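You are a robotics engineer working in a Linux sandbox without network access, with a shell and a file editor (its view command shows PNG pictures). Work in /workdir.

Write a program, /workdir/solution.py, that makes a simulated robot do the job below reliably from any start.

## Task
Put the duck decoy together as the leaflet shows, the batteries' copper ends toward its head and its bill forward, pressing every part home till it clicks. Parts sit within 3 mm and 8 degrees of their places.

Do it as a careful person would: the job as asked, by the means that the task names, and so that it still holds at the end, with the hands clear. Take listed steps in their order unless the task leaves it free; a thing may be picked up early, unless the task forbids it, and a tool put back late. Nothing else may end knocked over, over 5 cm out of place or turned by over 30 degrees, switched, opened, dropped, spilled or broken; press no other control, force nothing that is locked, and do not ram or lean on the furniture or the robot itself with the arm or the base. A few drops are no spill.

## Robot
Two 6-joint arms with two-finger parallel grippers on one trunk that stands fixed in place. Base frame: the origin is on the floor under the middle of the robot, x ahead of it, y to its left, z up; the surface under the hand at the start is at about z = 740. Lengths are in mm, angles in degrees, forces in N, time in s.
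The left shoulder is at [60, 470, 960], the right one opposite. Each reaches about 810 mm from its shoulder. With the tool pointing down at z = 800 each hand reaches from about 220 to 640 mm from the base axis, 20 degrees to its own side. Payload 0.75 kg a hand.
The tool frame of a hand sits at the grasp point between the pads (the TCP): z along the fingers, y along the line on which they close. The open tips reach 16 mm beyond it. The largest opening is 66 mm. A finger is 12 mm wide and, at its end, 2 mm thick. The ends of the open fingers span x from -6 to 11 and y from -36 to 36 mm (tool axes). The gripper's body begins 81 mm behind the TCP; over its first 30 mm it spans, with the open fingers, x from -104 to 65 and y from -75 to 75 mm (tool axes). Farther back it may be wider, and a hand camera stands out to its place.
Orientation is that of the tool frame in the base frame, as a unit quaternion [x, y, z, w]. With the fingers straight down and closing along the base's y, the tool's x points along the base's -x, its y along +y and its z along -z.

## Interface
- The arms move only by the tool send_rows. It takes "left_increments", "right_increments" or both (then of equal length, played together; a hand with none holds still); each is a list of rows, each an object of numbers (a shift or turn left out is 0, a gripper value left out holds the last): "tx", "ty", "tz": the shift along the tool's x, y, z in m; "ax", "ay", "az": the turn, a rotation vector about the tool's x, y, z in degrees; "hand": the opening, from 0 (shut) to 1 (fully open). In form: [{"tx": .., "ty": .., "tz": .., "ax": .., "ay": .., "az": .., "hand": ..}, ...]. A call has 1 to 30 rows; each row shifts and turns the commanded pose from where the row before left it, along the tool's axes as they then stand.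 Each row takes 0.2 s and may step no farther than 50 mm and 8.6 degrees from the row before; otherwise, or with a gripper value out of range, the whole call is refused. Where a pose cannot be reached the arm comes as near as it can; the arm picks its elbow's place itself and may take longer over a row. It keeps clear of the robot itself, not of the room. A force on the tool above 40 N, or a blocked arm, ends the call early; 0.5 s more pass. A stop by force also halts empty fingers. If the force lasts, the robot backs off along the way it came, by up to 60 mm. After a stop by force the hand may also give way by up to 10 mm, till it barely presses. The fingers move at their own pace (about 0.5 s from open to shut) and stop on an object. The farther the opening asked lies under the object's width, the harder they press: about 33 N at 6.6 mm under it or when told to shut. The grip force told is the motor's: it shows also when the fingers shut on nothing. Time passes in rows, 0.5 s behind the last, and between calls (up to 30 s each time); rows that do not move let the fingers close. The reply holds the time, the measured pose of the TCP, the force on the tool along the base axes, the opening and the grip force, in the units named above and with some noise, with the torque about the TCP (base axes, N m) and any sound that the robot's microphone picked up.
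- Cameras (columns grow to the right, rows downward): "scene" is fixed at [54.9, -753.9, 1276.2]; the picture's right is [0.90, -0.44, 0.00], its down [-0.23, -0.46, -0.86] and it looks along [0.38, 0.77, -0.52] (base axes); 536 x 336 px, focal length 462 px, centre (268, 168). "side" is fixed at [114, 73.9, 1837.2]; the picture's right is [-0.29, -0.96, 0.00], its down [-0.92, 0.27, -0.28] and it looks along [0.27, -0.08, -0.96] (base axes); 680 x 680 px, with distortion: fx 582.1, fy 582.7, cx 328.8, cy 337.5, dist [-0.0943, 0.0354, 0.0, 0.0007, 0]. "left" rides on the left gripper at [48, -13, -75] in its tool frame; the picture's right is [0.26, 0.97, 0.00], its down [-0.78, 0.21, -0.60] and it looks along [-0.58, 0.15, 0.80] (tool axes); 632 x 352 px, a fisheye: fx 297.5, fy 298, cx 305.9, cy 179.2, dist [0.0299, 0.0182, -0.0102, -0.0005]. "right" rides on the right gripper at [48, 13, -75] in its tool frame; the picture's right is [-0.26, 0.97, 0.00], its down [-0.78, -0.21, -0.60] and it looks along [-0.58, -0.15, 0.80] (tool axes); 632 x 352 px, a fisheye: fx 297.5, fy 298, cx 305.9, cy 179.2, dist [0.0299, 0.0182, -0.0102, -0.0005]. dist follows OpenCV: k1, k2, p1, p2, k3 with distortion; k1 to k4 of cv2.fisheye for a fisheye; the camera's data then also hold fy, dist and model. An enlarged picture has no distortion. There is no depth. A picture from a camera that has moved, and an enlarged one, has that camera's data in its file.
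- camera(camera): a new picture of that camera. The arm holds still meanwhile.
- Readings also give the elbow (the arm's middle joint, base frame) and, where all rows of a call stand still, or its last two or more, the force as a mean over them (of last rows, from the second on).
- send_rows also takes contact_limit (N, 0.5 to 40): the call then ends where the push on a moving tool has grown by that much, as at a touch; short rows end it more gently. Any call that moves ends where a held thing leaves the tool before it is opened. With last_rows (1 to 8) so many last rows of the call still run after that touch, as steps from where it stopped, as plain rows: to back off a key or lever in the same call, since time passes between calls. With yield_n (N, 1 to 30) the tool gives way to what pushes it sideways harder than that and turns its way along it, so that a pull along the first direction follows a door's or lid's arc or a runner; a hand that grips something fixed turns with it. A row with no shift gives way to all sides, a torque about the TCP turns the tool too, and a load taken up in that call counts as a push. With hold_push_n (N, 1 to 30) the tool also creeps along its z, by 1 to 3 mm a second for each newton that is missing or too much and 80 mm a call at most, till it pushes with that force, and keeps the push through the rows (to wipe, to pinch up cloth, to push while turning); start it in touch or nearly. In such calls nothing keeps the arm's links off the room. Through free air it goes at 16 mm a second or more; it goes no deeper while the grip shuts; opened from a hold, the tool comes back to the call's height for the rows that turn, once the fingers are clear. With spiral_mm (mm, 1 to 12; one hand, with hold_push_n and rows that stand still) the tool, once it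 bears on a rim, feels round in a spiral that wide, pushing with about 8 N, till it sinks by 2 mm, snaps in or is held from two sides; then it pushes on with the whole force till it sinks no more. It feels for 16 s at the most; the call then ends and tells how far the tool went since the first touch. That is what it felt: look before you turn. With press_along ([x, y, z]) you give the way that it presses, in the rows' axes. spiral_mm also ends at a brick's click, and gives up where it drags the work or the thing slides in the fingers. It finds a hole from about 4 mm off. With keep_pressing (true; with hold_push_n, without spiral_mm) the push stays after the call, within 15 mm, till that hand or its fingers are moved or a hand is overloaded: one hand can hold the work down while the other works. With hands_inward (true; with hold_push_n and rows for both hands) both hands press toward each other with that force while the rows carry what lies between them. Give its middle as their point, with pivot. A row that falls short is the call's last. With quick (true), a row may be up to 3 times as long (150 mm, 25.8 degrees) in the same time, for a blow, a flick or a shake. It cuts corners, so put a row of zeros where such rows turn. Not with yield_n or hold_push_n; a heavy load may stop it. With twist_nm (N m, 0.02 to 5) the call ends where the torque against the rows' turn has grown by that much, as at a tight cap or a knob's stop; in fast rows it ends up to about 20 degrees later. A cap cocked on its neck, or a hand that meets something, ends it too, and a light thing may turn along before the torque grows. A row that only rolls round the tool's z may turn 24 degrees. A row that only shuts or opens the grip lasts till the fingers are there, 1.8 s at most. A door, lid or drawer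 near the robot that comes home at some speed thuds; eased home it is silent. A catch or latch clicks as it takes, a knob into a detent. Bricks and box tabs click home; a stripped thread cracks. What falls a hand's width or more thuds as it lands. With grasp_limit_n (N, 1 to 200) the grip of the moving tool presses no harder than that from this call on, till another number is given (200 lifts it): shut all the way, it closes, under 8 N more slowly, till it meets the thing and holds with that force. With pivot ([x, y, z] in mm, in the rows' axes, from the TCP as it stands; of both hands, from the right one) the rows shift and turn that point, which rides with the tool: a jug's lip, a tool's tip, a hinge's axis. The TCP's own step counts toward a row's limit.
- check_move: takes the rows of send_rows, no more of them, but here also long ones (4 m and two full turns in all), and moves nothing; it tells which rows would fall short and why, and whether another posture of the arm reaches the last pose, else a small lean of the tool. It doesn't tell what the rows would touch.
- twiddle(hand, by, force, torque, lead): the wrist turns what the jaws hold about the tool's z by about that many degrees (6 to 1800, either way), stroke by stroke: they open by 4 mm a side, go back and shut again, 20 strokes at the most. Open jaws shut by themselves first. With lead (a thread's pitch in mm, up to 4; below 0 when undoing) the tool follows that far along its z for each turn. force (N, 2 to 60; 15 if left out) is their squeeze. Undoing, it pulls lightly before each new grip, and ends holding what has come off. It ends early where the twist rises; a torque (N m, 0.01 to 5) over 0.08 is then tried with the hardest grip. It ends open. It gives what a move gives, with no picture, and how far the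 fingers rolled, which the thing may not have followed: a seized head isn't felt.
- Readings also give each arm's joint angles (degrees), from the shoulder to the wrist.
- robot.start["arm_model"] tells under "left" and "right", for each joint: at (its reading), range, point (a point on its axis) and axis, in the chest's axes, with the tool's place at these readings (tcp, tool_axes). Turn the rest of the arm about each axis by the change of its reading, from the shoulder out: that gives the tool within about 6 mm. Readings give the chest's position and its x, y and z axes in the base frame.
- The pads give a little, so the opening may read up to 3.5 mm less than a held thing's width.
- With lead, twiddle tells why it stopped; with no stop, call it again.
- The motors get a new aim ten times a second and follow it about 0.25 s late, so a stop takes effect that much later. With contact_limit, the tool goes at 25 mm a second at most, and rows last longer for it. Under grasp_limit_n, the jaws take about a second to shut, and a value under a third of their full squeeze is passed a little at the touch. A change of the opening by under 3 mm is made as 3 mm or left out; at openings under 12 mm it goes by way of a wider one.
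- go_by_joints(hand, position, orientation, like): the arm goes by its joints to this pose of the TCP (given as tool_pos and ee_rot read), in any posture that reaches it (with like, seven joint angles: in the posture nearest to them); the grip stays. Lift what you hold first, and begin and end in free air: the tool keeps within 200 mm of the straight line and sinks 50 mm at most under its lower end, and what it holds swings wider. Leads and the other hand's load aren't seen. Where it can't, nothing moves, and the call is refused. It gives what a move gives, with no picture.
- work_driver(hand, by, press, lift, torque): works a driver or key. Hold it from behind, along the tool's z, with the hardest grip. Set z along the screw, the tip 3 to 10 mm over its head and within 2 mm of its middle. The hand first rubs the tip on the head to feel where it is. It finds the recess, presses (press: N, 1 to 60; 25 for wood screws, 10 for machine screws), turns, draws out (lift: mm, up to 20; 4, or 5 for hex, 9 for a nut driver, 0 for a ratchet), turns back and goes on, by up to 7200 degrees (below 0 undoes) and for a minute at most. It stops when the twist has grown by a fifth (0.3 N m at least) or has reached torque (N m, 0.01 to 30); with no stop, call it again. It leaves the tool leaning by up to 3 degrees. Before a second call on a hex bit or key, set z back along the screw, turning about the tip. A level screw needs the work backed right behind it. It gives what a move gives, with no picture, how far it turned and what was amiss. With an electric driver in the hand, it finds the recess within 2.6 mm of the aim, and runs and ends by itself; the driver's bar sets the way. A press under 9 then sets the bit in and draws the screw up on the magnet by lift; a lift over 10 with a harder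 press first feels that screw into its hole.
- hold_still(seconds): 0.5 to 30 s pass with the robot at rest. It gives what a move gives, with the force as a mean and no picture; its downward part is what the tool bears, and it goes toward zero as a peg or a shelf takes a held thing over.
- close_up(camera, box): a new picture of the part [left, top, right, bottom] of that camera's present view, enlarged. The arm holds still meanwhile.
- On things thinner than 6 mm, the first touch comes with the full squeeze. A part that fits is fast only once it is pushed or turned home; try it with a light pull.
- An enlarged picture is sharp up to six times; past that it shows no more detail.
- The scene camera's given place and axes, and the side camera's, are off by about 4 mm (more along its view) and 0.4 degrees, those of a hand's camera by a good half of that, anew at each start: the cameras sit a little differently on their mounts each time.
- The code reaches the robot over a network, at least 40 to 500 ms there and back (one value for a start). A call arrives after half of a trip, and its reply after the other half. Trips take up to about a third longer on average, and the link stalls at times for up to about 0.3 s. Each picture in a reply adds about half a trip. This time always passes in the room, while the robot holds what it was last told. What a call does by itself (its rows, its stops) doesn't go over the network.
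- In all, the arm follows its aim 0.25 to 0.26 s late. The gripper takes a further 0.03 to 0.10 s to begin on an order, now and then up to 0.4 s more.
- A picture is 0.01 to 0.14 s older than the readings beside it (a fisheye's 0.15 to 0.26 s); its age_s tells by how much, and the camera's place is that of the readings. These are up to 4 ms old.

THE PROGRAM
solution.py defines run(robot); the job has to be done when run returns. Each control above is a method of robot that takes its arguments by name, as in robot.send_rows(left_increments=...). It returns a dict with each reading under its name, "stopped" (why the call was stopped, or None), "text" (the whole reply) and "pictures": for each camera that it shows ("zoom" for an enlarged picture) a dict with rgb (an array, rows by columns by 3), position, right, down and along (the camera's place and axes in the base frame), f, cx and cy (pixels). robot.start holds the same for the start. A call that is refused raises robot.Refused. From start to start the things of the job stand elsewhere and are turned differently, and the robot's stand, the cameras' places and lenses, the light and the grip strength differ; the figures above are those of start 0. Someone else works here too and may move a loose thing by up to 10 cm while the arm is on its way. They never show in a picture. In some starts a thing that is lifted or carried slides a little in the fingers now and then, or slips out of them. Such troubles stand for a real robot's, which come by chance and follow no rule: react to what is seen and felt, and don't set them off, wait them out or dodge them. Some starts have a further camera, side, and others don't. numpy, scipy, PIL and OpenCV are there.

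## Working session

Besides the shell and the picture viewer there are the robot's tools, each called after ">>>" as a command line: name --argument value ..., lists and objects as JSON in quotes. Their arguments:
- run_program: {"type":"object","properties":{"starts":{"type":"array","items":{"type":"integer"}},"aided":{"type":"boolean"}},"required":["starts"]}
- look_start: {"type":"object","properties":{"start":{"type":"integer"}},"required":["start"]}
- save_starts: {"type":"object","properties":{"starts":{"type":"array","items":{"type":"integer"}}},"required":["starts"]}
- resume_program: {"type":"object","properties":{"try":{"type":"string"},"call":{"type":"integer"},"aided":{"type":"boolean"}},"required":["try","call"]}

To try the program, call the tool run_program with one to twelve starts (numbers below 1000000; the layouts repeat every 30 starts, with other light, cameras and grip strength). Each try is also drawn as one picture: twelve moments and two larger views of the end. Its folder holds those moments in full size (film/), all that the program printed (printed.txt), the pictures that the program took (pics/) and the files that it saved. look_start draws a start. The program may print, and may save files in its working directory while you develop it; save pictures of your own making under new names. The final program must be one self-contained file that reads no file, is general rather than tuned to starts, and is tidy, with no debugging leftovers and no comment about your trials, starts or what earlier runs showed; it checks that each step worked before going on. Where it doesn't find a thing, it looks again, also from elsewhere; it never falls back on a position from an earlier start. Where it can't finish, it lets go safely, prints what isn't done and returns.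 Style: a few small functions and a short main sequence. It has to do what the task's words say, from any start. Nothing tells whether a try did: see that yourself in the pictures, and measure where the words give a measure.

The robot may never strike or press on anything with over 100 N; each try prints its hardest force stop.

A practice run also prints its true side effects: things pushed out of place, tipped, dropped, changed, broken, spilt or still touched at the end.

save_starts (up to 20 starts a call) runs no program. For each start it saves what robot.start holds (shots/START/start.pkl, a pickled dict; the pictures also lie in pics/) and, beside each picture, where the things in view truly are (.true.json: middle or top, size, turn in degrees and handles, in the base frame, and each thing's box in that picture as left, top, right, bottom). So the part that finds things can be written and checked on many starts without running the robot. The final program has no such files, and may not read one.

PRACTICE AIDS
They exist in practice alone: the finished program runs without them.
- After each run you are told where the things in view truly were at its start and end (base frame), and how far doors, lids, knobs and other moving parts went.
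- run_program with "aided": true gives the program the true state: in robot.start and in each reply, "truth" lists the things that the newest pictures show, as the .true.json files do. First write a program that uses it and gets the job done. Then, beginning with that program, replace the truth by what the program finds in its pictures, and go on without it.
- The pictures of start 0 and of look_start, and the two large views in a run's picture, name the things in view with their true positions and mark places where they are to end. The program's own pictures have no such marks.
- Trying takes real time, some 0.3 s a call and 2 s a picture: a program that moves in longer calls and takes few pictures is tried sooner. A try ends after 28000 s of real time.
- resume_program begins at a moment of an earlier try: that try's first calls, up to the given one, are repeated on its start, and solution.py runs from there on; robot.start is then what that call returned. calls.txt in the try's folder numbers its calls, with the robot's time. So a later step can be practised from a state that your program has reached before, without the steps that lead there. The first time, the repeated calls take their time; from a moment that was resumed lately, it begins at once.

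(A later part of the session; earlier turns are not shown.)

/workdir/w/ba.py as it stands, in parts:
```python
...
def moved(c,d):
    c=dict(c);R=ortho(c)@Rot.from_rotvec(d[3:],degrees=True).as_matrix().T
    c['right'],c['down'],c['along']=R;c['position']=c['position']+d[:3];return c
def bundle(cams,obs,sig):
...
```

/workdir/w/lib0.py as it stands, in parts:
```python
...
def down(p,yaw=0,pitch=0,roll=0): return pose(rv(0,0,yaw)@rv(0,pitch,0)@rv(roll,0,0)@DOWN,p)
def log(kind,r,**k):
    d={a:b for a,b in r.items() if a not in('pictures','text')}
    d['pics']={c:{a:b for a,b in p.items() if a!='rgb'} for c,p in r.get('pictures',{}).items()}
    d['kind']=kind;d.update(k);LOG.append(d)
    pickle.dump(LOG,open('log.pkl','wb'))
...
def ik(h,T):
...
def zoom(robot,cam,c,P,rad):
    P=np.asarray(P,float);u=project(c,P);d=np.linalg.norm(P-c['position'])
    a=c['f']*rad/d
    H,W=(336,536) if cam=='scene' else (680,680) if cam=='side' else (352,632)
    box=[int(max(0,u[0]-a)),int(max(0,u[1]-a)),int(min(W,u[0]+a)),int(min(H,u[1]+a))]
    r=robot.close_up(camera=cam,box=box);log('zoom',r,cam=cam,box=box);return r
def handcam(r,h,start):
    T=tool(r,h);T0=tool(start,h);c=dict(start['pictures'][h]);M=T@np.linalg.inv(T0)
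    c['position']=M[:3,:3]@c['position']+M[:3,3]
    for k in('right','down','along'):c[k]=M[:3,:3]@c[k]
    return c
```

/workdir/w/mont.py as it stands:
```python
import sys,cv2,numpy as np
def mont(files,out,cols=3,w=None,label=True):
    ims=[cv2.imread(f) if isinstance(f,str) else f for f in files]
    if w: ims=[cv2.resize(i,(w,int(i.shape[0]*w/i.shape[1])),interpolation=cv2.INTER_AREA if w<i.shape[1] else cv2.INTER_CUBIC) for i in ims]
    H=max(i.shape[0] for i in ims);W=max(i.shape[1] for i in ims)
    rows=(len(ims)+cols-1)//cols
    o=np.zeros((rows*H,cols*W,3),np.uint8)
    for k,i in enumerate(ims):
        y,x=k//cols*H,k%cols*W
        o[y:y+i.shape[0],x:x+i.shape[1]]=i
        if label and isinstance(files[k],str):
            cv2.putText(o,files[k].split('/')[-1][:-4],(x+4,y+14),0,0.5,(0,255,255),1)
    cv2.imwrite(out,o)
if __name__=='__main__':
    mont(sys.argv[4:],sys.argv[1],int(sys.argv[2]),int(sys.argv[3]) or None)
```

```bash
cd /workdir/w; cat > vis0.py <<'EOF'
import numpy as np, cv2, json, pickle
from scipy.spatial import ConvexHull
from scipy.spatial.transform import Rotation
from scipy.ndimage import gaussian_filter1d

def pose(R=np.eye(3), p=(0, 0, 0)):
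    T = np.eye(4); T[:3, :3], T[:3, 3] = R, p
    return T
def shift(x=0., y=0., z=0.): return pose(p=(x, y, z))
def turn(x=0., y=0., z=0.): return pose(Rotation.from_rotvec([x, y, z], degrees=True).as_matrix())
def inv(T): return pose(T[:3, :3].T, -T[:3, :3].T @ T[:3, 3])
def carry(T, P): return np.asarray(P, float) @ T[:3, :3].T + T[:3, 3]
def unit(v): return v / np.maximum(np.linalg.norm(v, axis=-1, keepdims=True), 1e-9)
def nudge(T, d): return pose(turn(*d[3:])[:3, :3] @ T[:3, :3], T[:3, 3] + d[:3])
def gap(A, B): return np.r_[A[:3, 3] - B[:3, 3], Rotation.from_matrix(A[:3, :3] @ B[:3, :3].T).as_rotvec(degrees=True)]

LIGHT, DARK, ANY = (.58, .58, .58), (-.58, -.58, -.58), (0, 0, 0)

def box(x, y, z): return np.array([(a, b, c) for a in x for b in y for c in z], float)
def ring(axis, at, r, n=32):
    t = np.linspace(0, 2 * np.pi, n, endpoint=False)
    return np.roll(np.c_[r * np.cos(t), r * np.sin(t), 0 * t], axis + 1, axis=1) + at
def rect(x, y, z): return box(x, y, [z])[[0, 2, 3, 1]]

class Solid:
    def __init__(self, points, tint=None):
        hull = ConvexHull(points)
        self.points, self.tint = np.asarray(points, float)[hull.vertices], tint
        self.planes = np.unique(hull.equations.round(5), axis=0)
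    def hides(self, eye, P, slack=.3):
        a = self.planes[:, :3] @ eye + self.planes[:, 3] + slack
        b = (P - eye) @ self.planes[:, :3].T
        t = -a / np.where(np.abs(b) < 1e-9, 1e-9, b)
        return np.where(b < 0, t, 0).max(1) < np.minimum(np.where(b >= 0, t, 1).min(1), 1)

class Shape:
    def __init__(self, solids, loops=()):
        self.solids, self.loops = solids, loops
    def hides(self, eye, P, slack=.3):
        return np.any([s.hides(eye, P, slack) for s in self.solids], axis=0)
    def edges(self, view, T, spacing=5.):
        eye = carry(inv(T), view.T[:3, 3])
        loops = list(self.loops)
        for s in self.solids:
            if s.tint is not None:
                u = view.pixels(carry(T, s.points)).astype(np.float32)
                loops.append((s.points[cv2.convexHull(u, returnPoints=False)[:, 0]], s.tint))
        out = []
        for P, tint, *keep in loops:
            P = np.vstack([P, P[:1]])
            u = view.pixels(carry(T, P))
            step = np.diff(u, axis=0)
            area = np.sum(u[:-1, 0] * step[:, 1] - u[:-1, 1] * step[:, 0])
            run = np.r_[0, np.cumsum(np.minimum(np.linalg.norm(step, axis=1), 900))]
            at = np.arange(spacing / 2, run[-1], spacing)
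            k = np.searchsorted(run, at) - 1
            if keep: at, k = at[np.isin(k, keep[0])], k[np.isin(k, keep[0])]
            X = P[k] + (P[k + 1] - P[k]) * ((at - run[k]) / (run[k + 1] - run[k]))[:, None]
            out.append(np.c_[X, unit(step[k])[:, ::-1] * [1, -1] * np.sign(area), np.tile(tint, (len(k), 1))])
        out = np.vstack(out)
        out = out[view.shows(carry(T, out[:, :3]))]
        out = out[~self.hides(eye, out[:, :3])]
        return out[:, :3], out[:, 3:5], out[:, 5:]

class View:
    def __init__(self, pic, T=None):
        u, _, v = np.linalg.svd(np.c_[pic["right"], pic["down"], pic["along"]])
        self.read = pose(u @ v, pic["position"])
        self.T = self.read if T is None else T
        self.rgb, self.f, self.c = pic["rgb"].astype(np.float32), pic["f"], np.array([pic["cx"], pic["cy"]]) - .5
        self.covers = []
    def pixels(self, P):
        X = carry(inv(self.T), P)
        return X[..., :2] / np.maximum(X[..., 2:], 5) * self.f + self.c
    def shows(self, P):
        u = self.pixels(P)
        ok = np.all((u > 3) & (u < np.array(self.rgb.shape[1::-1]) - 4), axis=1) & (carry(inv(self.T), P)[:, 2] > 15)
        for shape, T in self.covers:
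            ok &= ~shape.hides(carry(inv(T), self.T[:3, 3]), carry(inv(T), P), -1.)
        return ok
    def contrast(self, u, normal, tint, reach):
        t = np.arange(-reach - 3, reach + 4, dtype=np.float32)
        side = normal[:, ::-1] * [1, -1]
        rgb = 0
        for s in (-1.5, 0, 1.5):
            m = (u[:, None] + s * side[:, None] + t[:, None] * normal[:, None]).astype(np.float32)
            rgb = rgb + cv2.remap(self.rgb, m[..., 0], m[..., 1], cv2.INTER_LINEAR, borderMode=cv2.BORDER_REPLICATE) / 3
        g = -gaussian_filter1d(np.sqrt(rgb + 10), 1., axis=1, order=1)[:, 3:-3]
        return np.where(tint.any(1)[:, None], (g * tint[:, None]).sum(2), np.linalg.norm(g, axis=2))

def peaks(S, floor=.06):
    a, b, c = S[:, :-2], S[:, 1:-1], S[:, 2:]
    top = (b > a) & (b >= c) & (b > floor)
    at = np.arange(b.shape[1]) - b.shape[1] // 2 + np.where(top, .5 * (a - c) / np.minimum(a - 2 * b + c, -1e-6), 0)
    return at, np.where(top, b / (b + .25), 0)

def slope(view, T, X, normal):
    P = carry(T, X); u = view.pixels(P)
    return np.array([((view.pixels(carry(nudge(T, d), X)) - u) * normal).sum(1) / .01 for d in np.eye(6) * .01]).T

def fit(shape, views, T, spread, reaches=(16, 8, 4, 3)):
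    T0, prior = T, np.diag(1 / np.array(spread, float) ** 2)
    for reach in reaches:
        rows = []
        for v in views:
            X, normal, tint = shape.edges(v, T)
            if len(X): rows.append((slope(v, T, X, normal), *peaks(v.contrast(v.pixels(carry(T, X)), normal, tint, reach + 3))))
        if not rows: return T0, 0, np.linalg.inv(prior)
        J, at, strength = (np.vstack(r) for r in zip(*rows))
        d, i = np.zeros(6), np.arange(len(J))
        for sigma in np.geomspace(reach * .7, max(.9, reach * .2), 6):
            like = strength * np.exp(-.5 * ((at - (J @ d)[:, None]) / sigma) ** 2)
            k = like.argmax(1)
            w = like[i, k] / max(sigma, 1.5) ** 2
            H = J.T @ (J * w[:, None]) + prior
            d = np.linalg.solve(H, J.T @ (w * at[i, k]) - prior @ gap(T, T0))
        T = nudge(T, d)
    return T, np.mean(like[i, k] > .15), np.linalg.inv(H)

def load(f):
    c = json.load(open(f + '.json')); c['rgb'] = cv2.imread(f + '.png')[:, :, ::-1].copy(); return View(c)
def draw(v, items, scale=1.5, gamma=.7, crop=None):
    im = cv2.resize((255 * (v.rgb[:, :, ::-1] / 255) ** gamma).astype(np.uint8), None, fx=scale, fy=scale, interpolation=cv2.INTER_CUBIC)
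    for shape, T in items:
        X, n, tint = shape.edges(v, T)
        if not len(X): continue
        u = v.pixels(carry(T, X)); at, s = peaks(v.contrast(u, n, tint, 4)); ok = (s * np.exp(-.5 * (at / .9) ** 2)).max(1) > .15
        for p, o in zip(u, ok): cv2.circle(im, tuple(((p + .5) * scale * 16 - 8).astype(int).tolist()), 16, (0, 255, 0) if o else (255, 0, 255), -1, cv2.LINE_AA, 4)
    if crop: x0, y0, x1, y1 = (np.array(crop) * scale).astype(int); im = im[y0:y1, x0:x1]
    return im
EOF
cat > duckm.py <<'EOF'
from vis0 import *
RED=(.8,-.5,-.3)
P0=dict(ix=70,iy=30,nx=106,nz=1.5,nr=10.5,nR=18,cFx=67.5,cFz=-6,cBx=-41,cBz=-6,cw=9,ct=2,sx=-56.5,sz=-25.5,sa=9.5,sb=15.5,pz=-34.5,pa=1.2,pb=.8,pd=5,mx=-12.8,my=20.5,mz=-32,ma=6,mb=1.2,
  hx=36.5,hz=-41,hr=4,hy=88,by=70,br=10,b0=-12,b1=39,padz=-31,pada=15,padb=5.5,lx=51.6,ly=20.7)
def duck(p):
    globals().update(p)
    walls=[Solid(box(x,y,(-35,0))) for x,y in (((-73,73),(iy,33)),((-73,73),(-33,-iy)),((ix,73),(-33,33)),((-73,-ix),(-33,33)))]
    solids=walls+[Solid(np.r_[ring(2,(nx,0,nz-.3),nR),ring(2,(nx,0,-30),nR)])]
    for s in(1,-1):
        solids+=[Solid(np.r_[ring(1,(hx,s*by,hz),br),ring(1,(hx,s*45,hz),br)],DARK),Solid(np.r_[ring(1,(hx,s*by,hz),hr),ring(1,(hx,s*hy,hz),hr)],ANY)]
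    loops=[(rect((-ix,ix),(-iy,iy),0),DARK),(ring(2,(nx,0,nz),nr),DARK),(ring(2,(nx,0,nz),nR),ANY),
      (rect((cFx-ct,cFx+ct),(-cw,cw),cFz),LIGHT),(rect((cBx-ct,cBx+ct),(-cw,cw),cBz),LIGHT),(rect((sx-sa,sx+sa),(-sb,sb),sz),LIGHT),(rect((mx-ma,mx+ma),(my-mb,my+mb),mz),LIGHT)]
    loops+=[(rect((sx-pa,sx+pa),(y*pd-pb,y*pd+pb),pz),LIGHT) for y in(-1.5,-.5,.5,1.5)]
    loops+=[(rect((b-pada,b+pada),(-padb,padb),padz),LIGHT) for b in(b0,b1)]
    loops+=[(rect((lx-ma,lx+ma),(ly-mb,ly+mb),mz),RED),(rect((lx-mb,lx+mb),(ly-ma,ly+ma),mz),RED)]
    return Shape(solids,loops)
EOF
python3 - <<'EOF'
from duckm import *
from mont import mont
c,R,D=pickle.load(open('ba1.pkl','rb'))
T=pose(R.T,c); S=duck(P0); ims=[]
for n in ('015','025','035','039','048','059'):
    v=load('../runs/008_start4/pics/'+n+'_zoom')
    d=D.get(n,D['025'] if n<'050' else D['063']) if n>'020' else D['014']
    v.T=nudge(v.read,d)
    Tf,q,C=fit(S,[v],T,[8,8,8,3,3,3],(30,16,8,4,3));print(n,np.round(gap(Tf,T),1),q,np.sqrt(np.diag(C)).round(2))
    ims.append(draw(v,[(S,Tf)],1.0))
mont(ims,'a.png',3)
EOF
```

```text
015 [-9.8 -3.8 24.8 -0.5  1.1 -0.2] 0.6732429099876696 [0.33 0.15 0.92 0.08 0.1  0.03]
025 [-0.2  0.6  1.6 -1.6  0.3 -0.1] 0.7334494773519163 [0.07 0.06 0.22 0.17 0.15 0.06]
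035 [ 2.9 -2.8 -7.5 -3.4 -2.2 -0.1] 0.6549295774647887 [0.25 0.68 0.24 0.16 0.12 0.22]
039 [ 2.7  6.9 -6.  -1.   2.1 -0.6] 0.35537190082644626 [0.85 1.75 0.27 0.31 0.15 0.68]
048 [-0.2  0.  -1.6 -0.8 -0.5  0.2] 0.5572815533980583 [0.19 0.14 0.29 0.19 0.32 0.14]
059 [ -3.8 -15.9  -1.   -2.3   0.2  -1.9] 0.6260869565217392 [0.93 1.79 0.11 0.17 0.09 0.73]
```

View /workdir/w/a.png

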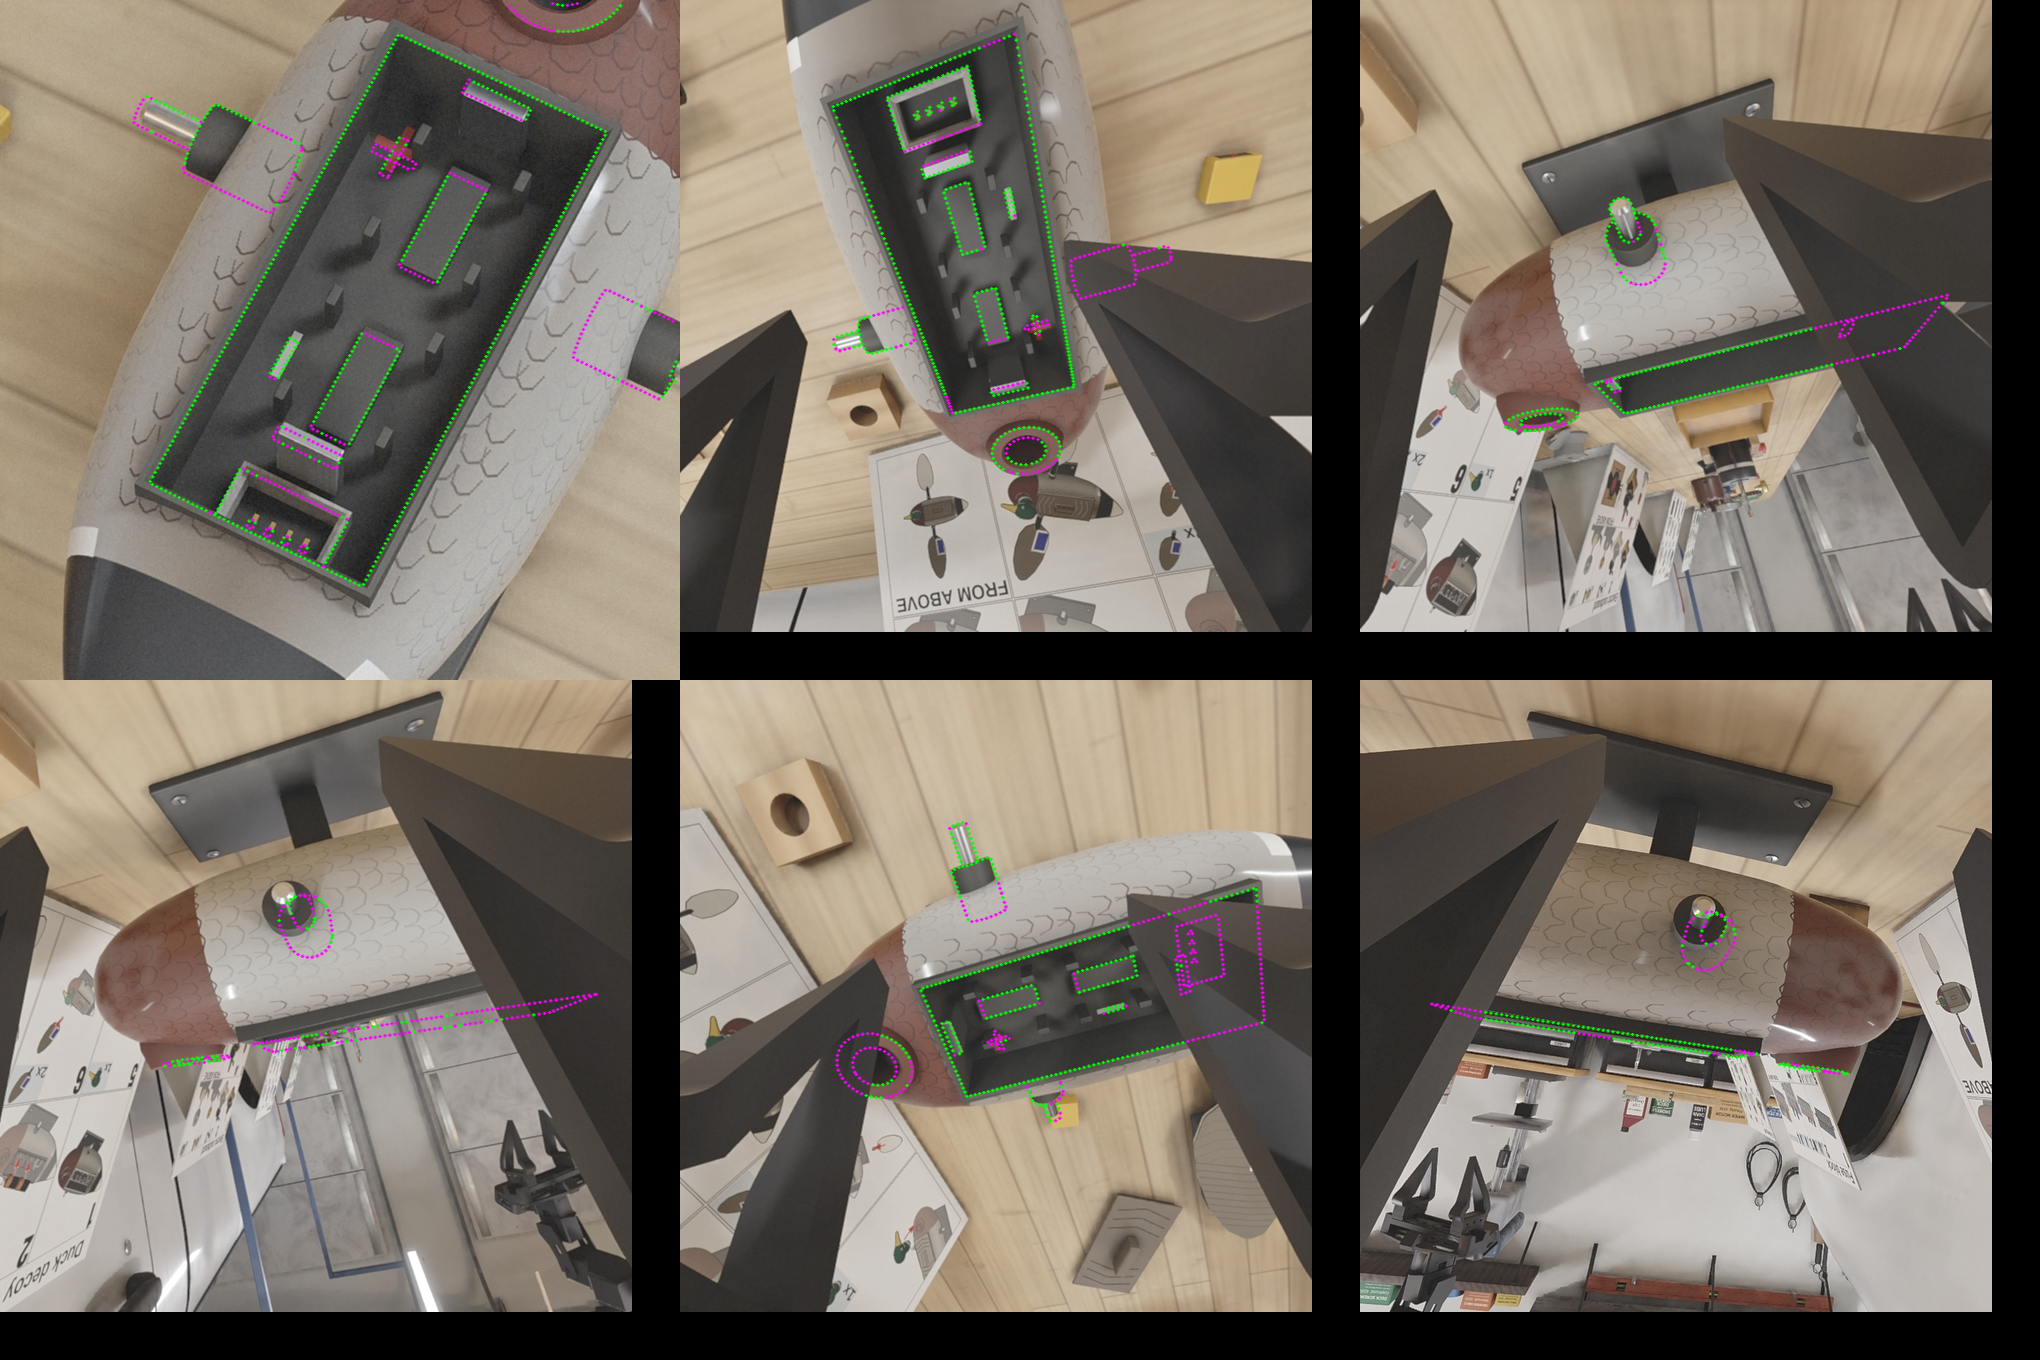

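```bash
cd /workdir; cp w/lib0.py solution.py; cat >> solution.py <<'EOF'
def run(robot):
    S=robot.start; log('start',S)
    def goj(h,T):
        q=ik(h,T)
        r=robot.go_by_joints(hand=h,position=T[:3,3].tolist(),orientation=Rot.from_matrix(T[:3,:3]).as_quat().tolist(),like=np.insert(q,2,0).tolist()); log('move',r,cmd=T); return r
    goj('left',down([380,200,1030],yaw=-90,pitch=-50))
    for yaw,g in ((0,1),(90,1),(0,0),(-60,0),(170,0.4)):
        goj('right',down([380,-130,1000],yaw=yaw))
        r=robot.send_rows(right_increments=[{'hand':g},{}],left_increments=[{},{}]); log('move',r)
        zoom(robot,'left',handcam(r,'left',S),[380,-130,1100],170)
        zoom(robot,'left',handcam(r,'left',S),[380,-130,1030],70)
        zoom(robot,'side',S['pictures']['side'],[380,-130,1080],170)
    for h,P in(('right',[560,-250,850]),('left',[560,200,850])):
        goj(h,down(P))
        for g in (1,0.6,0.3,0):
            r=robot.send_rows(**{h+'_increments':[{'hand':g},{}]}); log('move',r)
            r=robot.close_up(camera=h,box=[100,20,530,350]); log('zoom',r,cam=h)
EOF
```

```text
(no output)
```

>>> run_program --starts '[4]'

```text
start 4: the program ran to its end; ended at 35 s after 44 calls; force stops 0; side effects: none; picture: runs/009_start4/film.png
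truly, at the start (base frame, mm): decoy battery middle [404.0, -386.0, 753.0], turned -72.0 degrees; decoy battery middle [658.0, -395.0, 753.0], turned 173.0 degrees; remote receiver middle [459.0, 99.0, 747.0], turned -11.0 degrees; battery hatch middle [442.0, 298.0, 752.0], turned 59.0 degrees; duck head middle [506.0, -373.0, 756.0], turned 133.0 degrees; decoy wing middle [316.0, 190.0, 759.0], turned 0.0 degrees; decoy wing middle [316.0, -300.0, 759.0], turned 180.0 degrees; scrap tray middle [423.0, 583.0, 755.0], turned -90.0 degrees; brown fuse middle [323.0, -665.0, 762.0], turned 0.0 degrees; yellow fuse middle [363.0, -665.0, 762.0], turned 0.0 degrees; green fuse middle [403.0, -665.0, 762.0], turned 0.0 degrees; orange fuse middle [443.0, -665.0, 762.0], turned 0.0 degrees; chipped propeller middle [688.0, 515.0, 757.0], turned -90.0 degrees; red fuse middle [483.0, -665.0, 762.0], turned 0.0 degrees; white fuse middle [523.0, -665.0, 762.0], turned 0.0 degrees; blue fuse middle [563.0, -665.0, 762.0], turned 0.0 degrees
truly, at the end (base frame, mm): decoy battery middle [404.0, -386.0, 753.0], turned -72.0 degrees; decoy battery middle [658.0, -395.0, 753.0], turned 173.0 degrees; remote receiver middle [459.0, 99.0, 747.0], turned -11.0 degrees; battery hatch middle [442.0, 298.0, 752.0], turned 59.0 degrees; duck head middle [506.0, -373.0, 756.0], turned 133.0 degrees; decoy wing middle [316.0, 190.0, 759.0], turned 0.0 degrees; decoy wing middle [316.0, -300.0, 759.0], turned 180.0 degrees; duck decoy leaflet middle [703.0, 9.0, 873.0], turned -85.0 degrees; chipped propeller middle [688.0, 515.0, 757.0], turned -90.0 degrees; scrap tray middle [423.0, 583.0, 755.0], turned -90.0 degrees; blue fuse middle [563.0, -665.0, 762.0], turned 0.0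 degrees; white fuse middle [523.0, -665.0, 762.0], turned 0.0 degrees; red fuse middle [483.0, -665.0, 762.0], turned 0.0 degrees; orange fuse middle [443.0, -665.0, 762.0], turned 0.0 degrees; green fuse middle [403.0, -665.0, 762.0], turned 0.0 degrees
```

```bash
cd /workdir; ls runs/009_start4/pics/*zoom.png | wc -l;  F=($(ls runs/009_start4/pics/*zoom.png)); python3 w/mont.py w/a.png 3 0 ${F[0]} ${F[1]} ${F[3]} ${F[4]} ${F[6]} ${F[9]} ${F[12]} ${F[15]} ${F[17]}
```

```text
23
```

View /workdir/w/a.png

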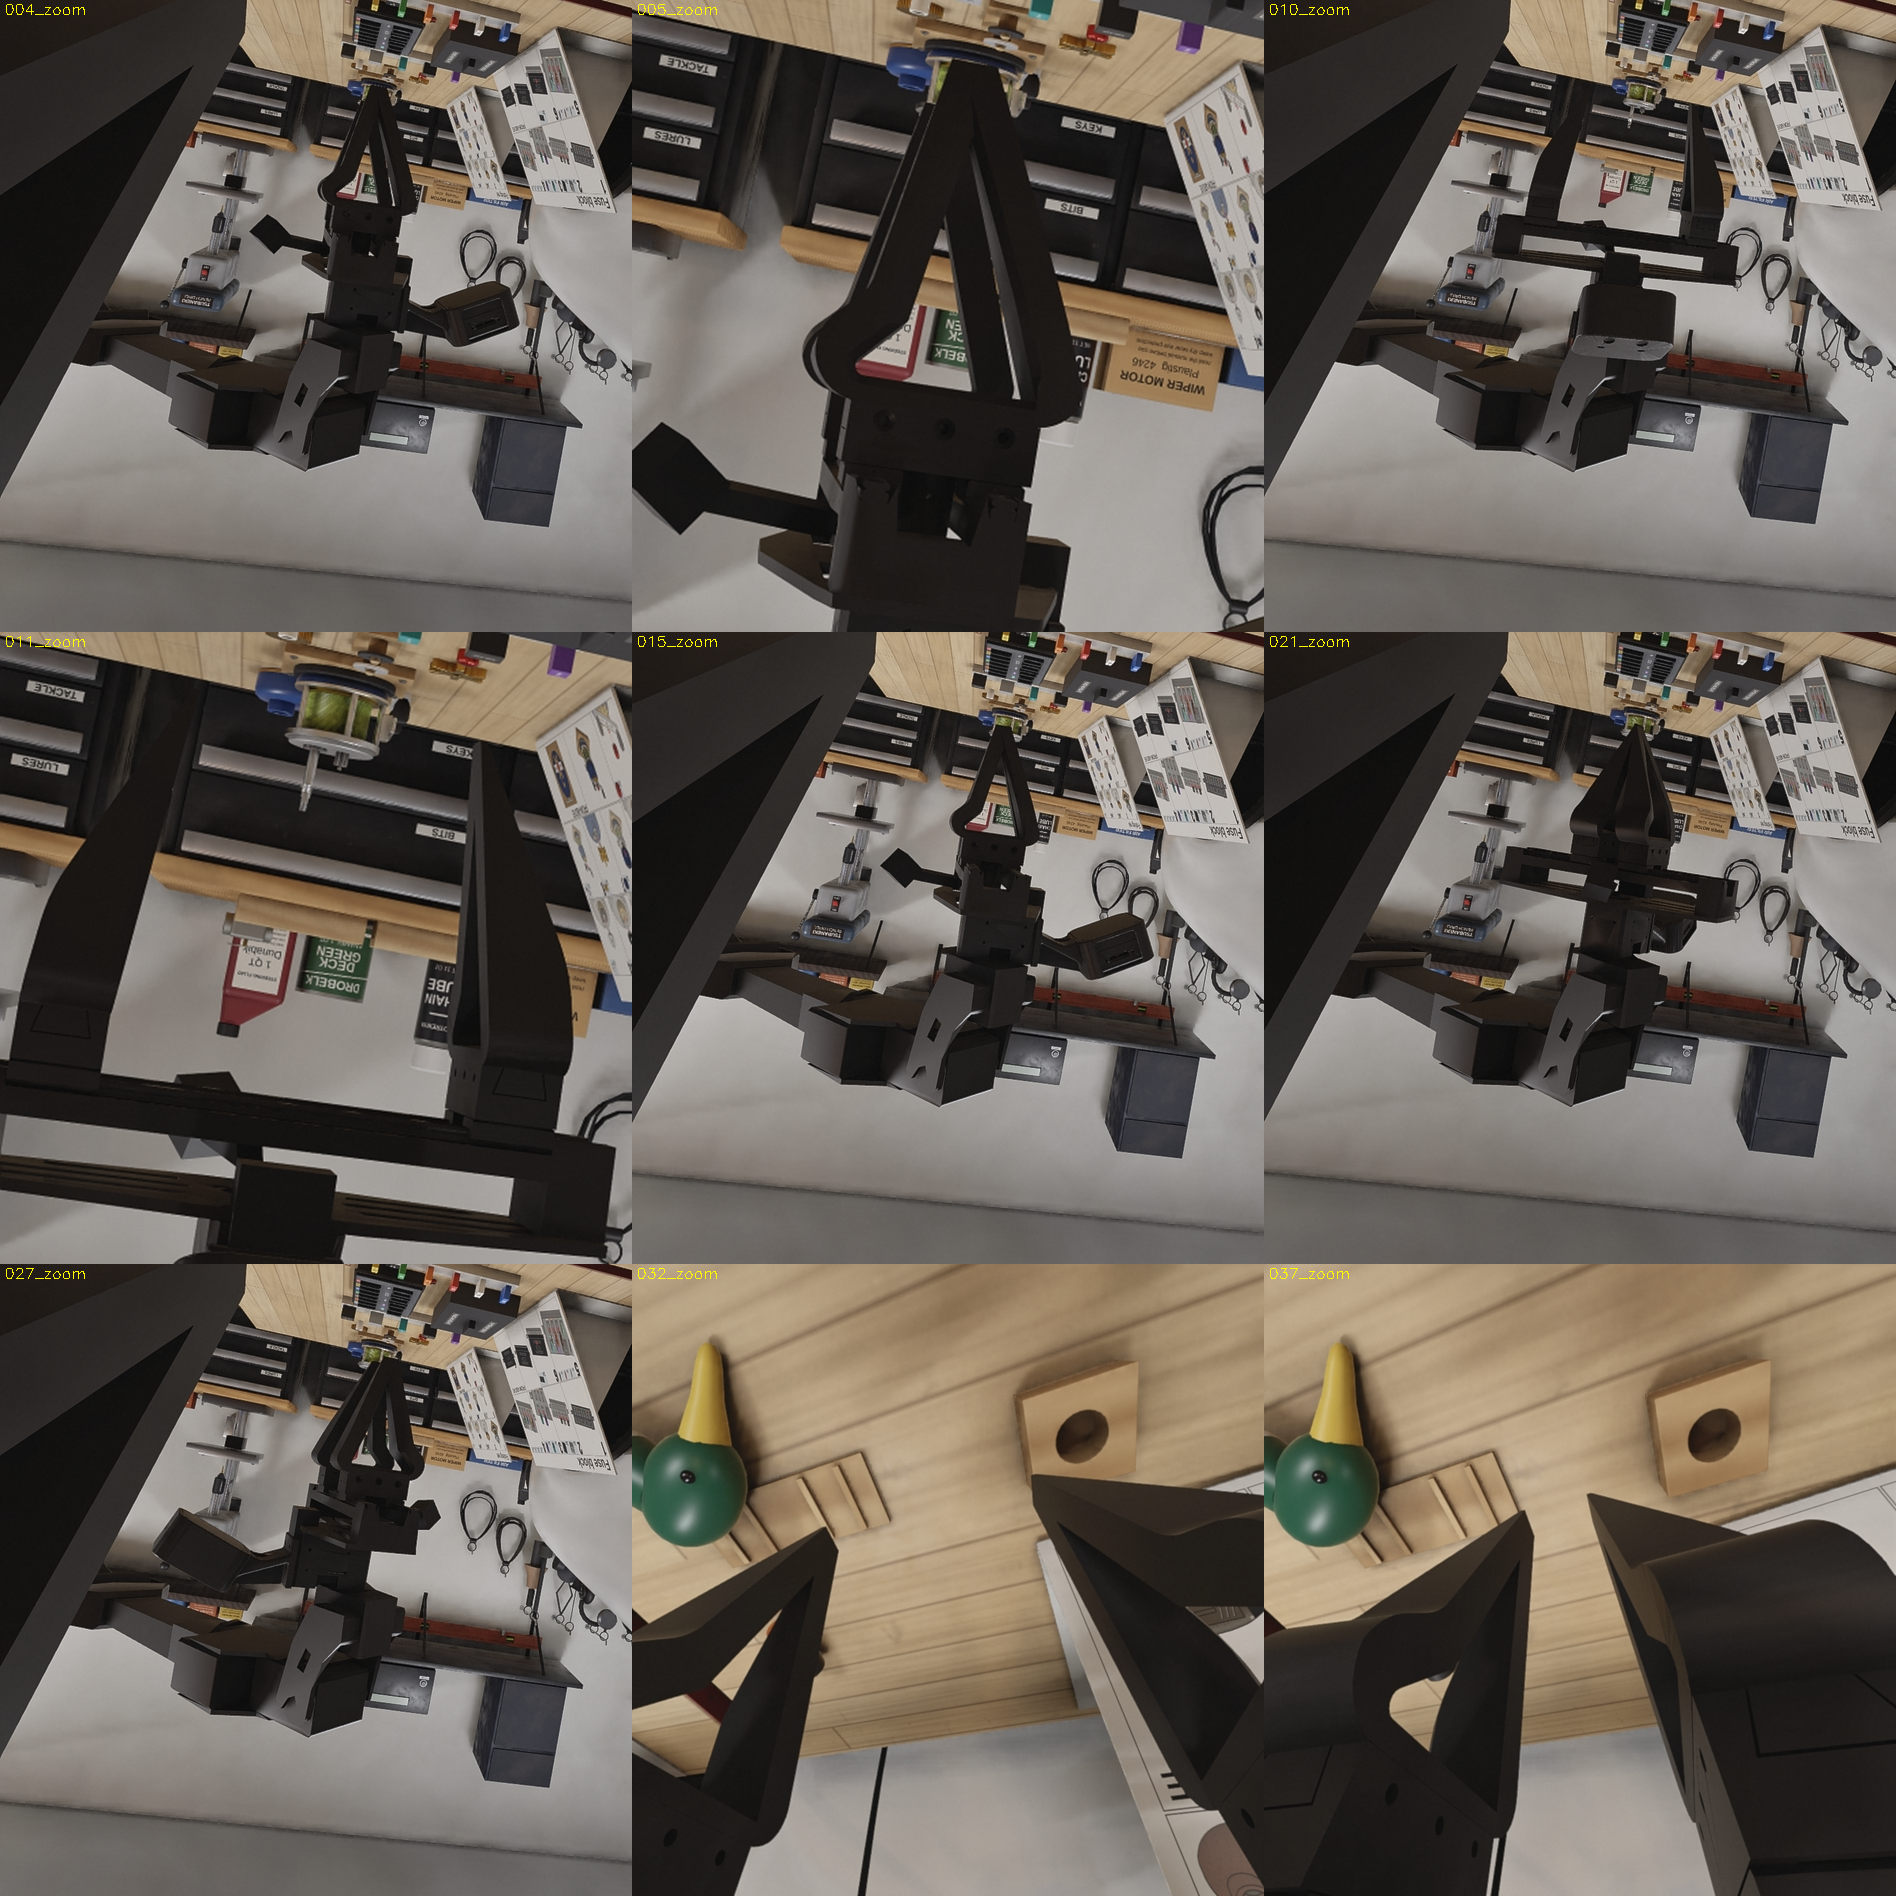

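```bash
cd /workdir/w; cat > fing.py <<'EOF'
from vis0 import *
import glob
def toolT(d,h): return pose(Rotation.from_quat(d[h+'_ee_rot']).as_matrix(),d[h+'_tool_pos'])
def zooms(run):
    L=pickle.load(open(run+'/log.pkl','rb'));F=sorted(glob.glob(run+'/pics/*zoom.png'));out=[];last=L[0]
    for d in L:
        if 'left_tool_pos' in d: last=d
        if d['kind']=='zoom': out.append((F[len(out)][:-4],d,last))
    return out
def onplane(v,T,px,axis,val):
    A=inv(T)@v.T;d=np.r_[(np.array(px)-v.c)/v.f,1]@A[:3,:3].T;o=A[:3,3]
    return o+d*(val-o[axis])/d[axis]
EOF
python3 - <<'EOF'
from fing import *
Z=zooms('../runs/009_start4')
def go(i,pts,axis,off):
    f,d,l=Z[i];v=load(f);T=toolT(l,'right');print(f,l['right_grip_width'])
    for n,(p,val) in pts.items(): print('  ',n,onplane(v,T,np.array(p)-off,axis,val).round(1))
go(1,dict(t1=((952,62),34),t2=((1000,67),34),k=((850,298),45),bulge=((806,350),50),b2=((1070,400),50),base1=((845,400),50),base2=((1040,425),50),r1=((843,475),75),r2=((1030,485),75),c1=((662,423),13),c2=((727,483),13),c3=((680,533),13),br1=((758,540),20),br2=((1070,547),20)),1,(632,0))
go(0,dict(tip=((378,85),34),d1=((432,295),22),d2=((505,281),22),d3=((520,325),22),d4=((455,347),22),m1=((327,290),20),m2=((408,300),20),w1=((305,345),25),w2=((395,370),25),w3=((275,455),25),w4=((365,460),25),c=((250,232),13)),1,(0,0))
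go(4,dict(tR=((482,742),0),tRo=((487,742),0),kR=((560,965),-15),bR=((572,1050),-20),iR=((447,1040),0),tL=((192,700),0),kL=((47,900),-15),bL=((12,1000),-20),iL=((105,1030),0),rail=((615,1148),-20),rail2=((603,1252),-20)),0,(0,632))
go(3,dict(d1=((1580,290),-80),d2=((1675,295),-80),d3=((1672,355),-80),r1=((1497,215),-20),r2=((1737,245),-20)),0,(1264,0))
for f,d,l in Z[15:]:
    v=load(f);h=d['cam'];print(f,h,l[h+'_grip_width'],(inv(toolT(l,h))@v.T).round(4)[:3].tolist())
EOF
```

```text
../runs/009_start4/pics/005_zoom 65.9
   t1 [11.4 34.  16.4]
   t2 [ 1.2 34.  17.6]
   k [ 21.5  45.  -37.6]
   bulge [ 27.7  50.  -49.7]
   b2 [-26.2  50.  -49.2]
   base1 [ 18.1  50.  -58. ]
   base2 [-21.2  50.  -55.4]
   r1 [ 15.1  75.  -71.3]
   r2 [-19.5  75.  -66.6]
   c1 [ 56.  13. -71.]
   c2 [ 39.8  13.  -81.1]
   c3 [ 47.2  13.  -93.4]
   br1 [ 30.4  20.  -91.2]
   br2 [-35.6  20.  -80.5]
../runs/009_start4/pics/004_zoom 65.9
   tip [ 7.1 34.  17.7]
   d1 [ -51.7   22.  -100. ]
   d2 [-95.4  22.  -83.6]
   d3 [-110.1   22.  -108.7]
   d4 [ -72.    22.  -128.6]
   m1 [  11.3   20.  -108.4]
   m2 [ -38.    20.  -105.8]
   w1 [  17.1   25.  -141.2]
   w2 [ -38.    25.  -147.1]
   w3 [  20.7   25.  -205.1]
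   w4 [ -31.1   25.  -201. ]
   c [ 63.4  13.  -83.4]
../runs/009_start4/pics/011_zoom 65.9
   tR [  0.  -27.7  18. ]
   tRo [  0.  -28.8  18.3]
   kR [-15.  -52.9 -30.1]
   bR [-20.  -58.3 -48.3]
   iR [  0.  -32.9 -51.2]
   tL [ 0.  38.8 13.4]
   kL [-15.   59.  -37.7]
   bL [-20.   61.2 -59.9]
   iL [  0.   42.6 -63.1]
   rail [-20.  -71.8 -67.7]
   rail2 [-20.  -73.4 -90.5]
../runs/009_start4/pics/010_zoom 65.9
   d1 [ -80.    17.8 -101.1]
   d2 [-80.  -30.4 -95.7]
   d3 [ -80.   -34.8 -126.1]
   r1 [-20.   74.5 -74.8]
   r2 [-20.  -70.7 -66.9]
../runs/009_start4/pics/032_zoom right 65.9 [[-0.2564, -0.7736, -0.5794, 48.0169], [0.9666, -0.2045, -0.1547, 12.2872], [0.0011, -0.5997, 0.8002, -74.1534]]
../runs/009_start4/pics/035_zoom right 40.1 [[-0.255, -0.7751, -0.5782, 47.9163], [0.967, -0.2035, -0.1537, 12.2983], [0.0015, -0.5982, 0.8013, -74.1497]]
../runs/009_start4/pics/037_zoom right 19.9 [[-0.2551, -0.7749, -0.5783, 48.0183], [0.9669, -0.2036, -0.1537, 12.1977], [0.0013, -0.5983, 0.8012, -74.2471]]
../runs/009_start4/pics/039_zoom right 0.0 [[-0.2553, -0.7748, -0.5784, 47.9163], [0.9669, -0.2038, -0.1536, 12.2983], [0.0012, -0.5984, 0.8012, -74.1497]]
../runs/009_start4/pics/043_zoom left 65.9 [[0.2583, -0.7743, -0.5778, 46.8486], [0.9661, 0.2087, 0.1521, -13.666], [0.0028, -0.5975, 0.8019, -75.361]]
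../runs/009_start4/pics/045_zoom left 40.1 [[0.2574, -0.7748, -0.5775, 46.9314], [0.9663, 0.2072, 0.1526, -13.4391], [0.0015, -0.5973, 0.802, -75.3319]]
../runs/009_start4/pics/047_zoom left 19.9 [[0.2576, -0.774, -0.5784, 46.9821], [0.9662, 0.208, 0.1521, -13.3394], [0.0026, -0.5981, 0.8014, -75.2389]]
../runs/009_start4/pics/049_zoom left 0.0 [[0.2574, -0.7744, -0.5779, 47.2275], [0.9663, 0.2066, 0.1534, -13.2908], [0.0006, -0.598, 0.8015, -75.0544]]
```

```bash
cd /workdir/w; cat > refine.py <<'EOF'
from vis0 import *
from scipy.spatial import cKDTree
def refine(make,p,free,jobs,poses,spreads,reach=4,iters=3,psig=5.,verbose=True):
    """make(p,job)->Shape ; jobs: list of dict(view, key) ; poses[key]=T ; spreads[key]=6 sigmas"""
    p=dict(p);keys=list(poses);poses=dict(poses);T0=dict(poses);pin=dict(p)
    for it in range(iters):
        n=len(free)+6*len(keys);H=np.zeros((n,n));g=np.zeros(n);tot=0;cnt=0;good=0
        cache={}
        def shape(k,job):
            key=(k,job.get('arg'))
            if key not in cache:
                q=dict(p)
                if k: q[k]+=.1
                cache[key]=make(q,job.get('arg'))
            return cache[key]
        for job in jobs:
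            v=job['view'];T=poses[job['key']];S=shape(None,job)
            X,nm,tint=S.edges(v,T)
            if not len(X): continue
            u=v.pixels(carry(T,X));at,st=peaks(v.contrast(u,nm,tint,reach+3))
            like=st*np.exp(-.5*(at/(reach*.5))**2);k=like.argmax(1);i=np.arange(len(k));w=like[i,k];r=at[i,k]
            J=np.zeros((len(X),n));o=len(free)+6*keys.index(job['key']);J[:,o:o+6]=slope(v,T,X,nm)
            def offs(S2):
                X2,n2,t2=S2.edges(v,T,1.);u2=v.pixels(carry(T,X2))
                d,j=cKDTree(np.c_[u2,n2*6,t2*9]).query(np.c_[u,nm*6,tint*9]);return ((u2[j]-u)*n2[j]).sum(1),d<4
            b,ok=offs(S)
            for a,name in enumerate(free):
                o2,ok2=offs(shape(name,job));J[:,a]=np.where(ok2&ok,(o2-b)/.1,0)
            H+=J.T@(J*w[:,None]);g+=J.T@(w*r);tot+=(w*r*r).sum();cnt+=w.sum();good+=len(w)
        for a,name in enumerate(free): H[a,a]+=1/psig**2*10;g[a]-=(p[name]-pin[name])/psig**2*10
        for a,k in enumerate(keys):
            o=len(free)+6*a;P=np.diag(1/np.array(spreads[k],float)**2)*4;H[o:o+6,o:o+6]+=P;g[o:o+6]-=P@gap(poses[k],T0[k])
        d=np.linalg.solve(H,g);sd=np.sqrt(np.diag(np.linalg.inv(H)))
        for a,name in enumerate(free): p[name]+=d[a]
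        for a,k in enumerate(keys): poses[k]=nudge(poses[k],d[len(free)+6*a:][:6])
        if verbose: print('it',it,'rms %.2f'%np.sqrt(tot/cnt),'w %.2f'%(cnt/good),'step %.2f'%np.abs(d[:len(free)]).max() if free else '')
    if verbose: print(', '.join('%s=%.2f'%(k,p[k])+('' if sd[a]<.15 else '(%.1f)'%sd[a]) for a,k in enumerate(free)))
    return p,poses
EOF
python3 - <<'EOF'
from fing import *
from refine import *
from mont import mont
Z=zooms('../runs/009_start4')
def make(p,w):
    S=[]
    for s in(1,-1):
        S.append(Solid(np.r_[box((p['a0'],p['a1']),(s*(w/2+p['c0']),s*(w/2+p['t0'])),[16]),box((p['b0'],p['b1']),(s*(w/2+p['c1']),s*(w/2+p['t1'])),[-25])],DARK))
    return Shape(S)
p=dict(a0=-3,a1=8,c0=0,t0=2,b0=-17,b1=18,c1=2.5,t1=18)
jobs=[];poses={}
for f,d,l in Z[15:]:
    h=d['cam'];v=load(f);v.T=inv(toolT(l,h))@v.T;poses[h]=np.eye(4)
    v.covers=[(Shape([Solid(box((-60,35),(-80,80),(-60,-22)))]),np.eye(4))] if 0 else []
    jobs.append(dict(view=v,key=h,arg=l[h+'_grip_width']))
for reach in(20,12,6,3):
    p,poses=refine(make,p,list(p),jobs,poses,{h:[1.5,1.5,1.5,.2,.2,.2] for h in poses},reach=reach,iters=3)
for h in poses:print(h,gap(poses[h],np.eye(4)).round(2))
mont([draw(j['view'],[(make(p,j['arg']),poses[j['key']])],.75) for j in jobs],'a.png',4)
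EOF
```

```text
it 0 rms 5.29 w 0.51 step 1.17
it 1 rms 3.51 w 0.56 step 0.74
it 2 rms 3.30 w 0.57 step 0.55
a0=-3.05(0.5), a1=7.37(0.4), c0=0.10, t0=0.80(0.2), b0=-15.76(0.4), b1=15.96(0.4), c1=3.66, t1=18.93
it 0 rms 1.99 w 0.55 step 0.35
it 1 rms 1.86 w 0.55 step 0.20
it 2 rms 1.80 w 0.55 step 0.31
a0=-2.90(0.5), a1=7.48(0.4), c0=0.07, t0=0.11(0.2), b0=-15.83(0.5), b1=15.52(0.4), c1=3.67, t1=19.62
it 0 rms 1.02 w 0.51 step 0.19
it 1 rms 0.94 w 0.52 step 0.26
it 2 rms 0.90 w 0.52 step 0.16
a0=-2.82(0.5), a1=7.40(0.4), c0=0.04, t0=0.35(0.2), b0=-16.45(0.5), b1=15.64(0.4), c1=3.87, t1=19.44
it 0 rms 0.61 w 0.48 step 0.11
it 1 rms 0.58 w 0.49 step 0.12
it 2 rms 0.56 w 0.49 step 0.07
a0=-2.78(0.5), a1=7.38(0.4), c0=0.01, t0=0.61(0.2), b0=-16.72(0.5), b1=15.76(0.4), c1=3.94, t1=19.42
right [-0.77 -0.61  2.46 -0.18  0.39 -0.37]
left [ 0.29 -0.09 -2.33  0.4   0.33  0.2 ]
```

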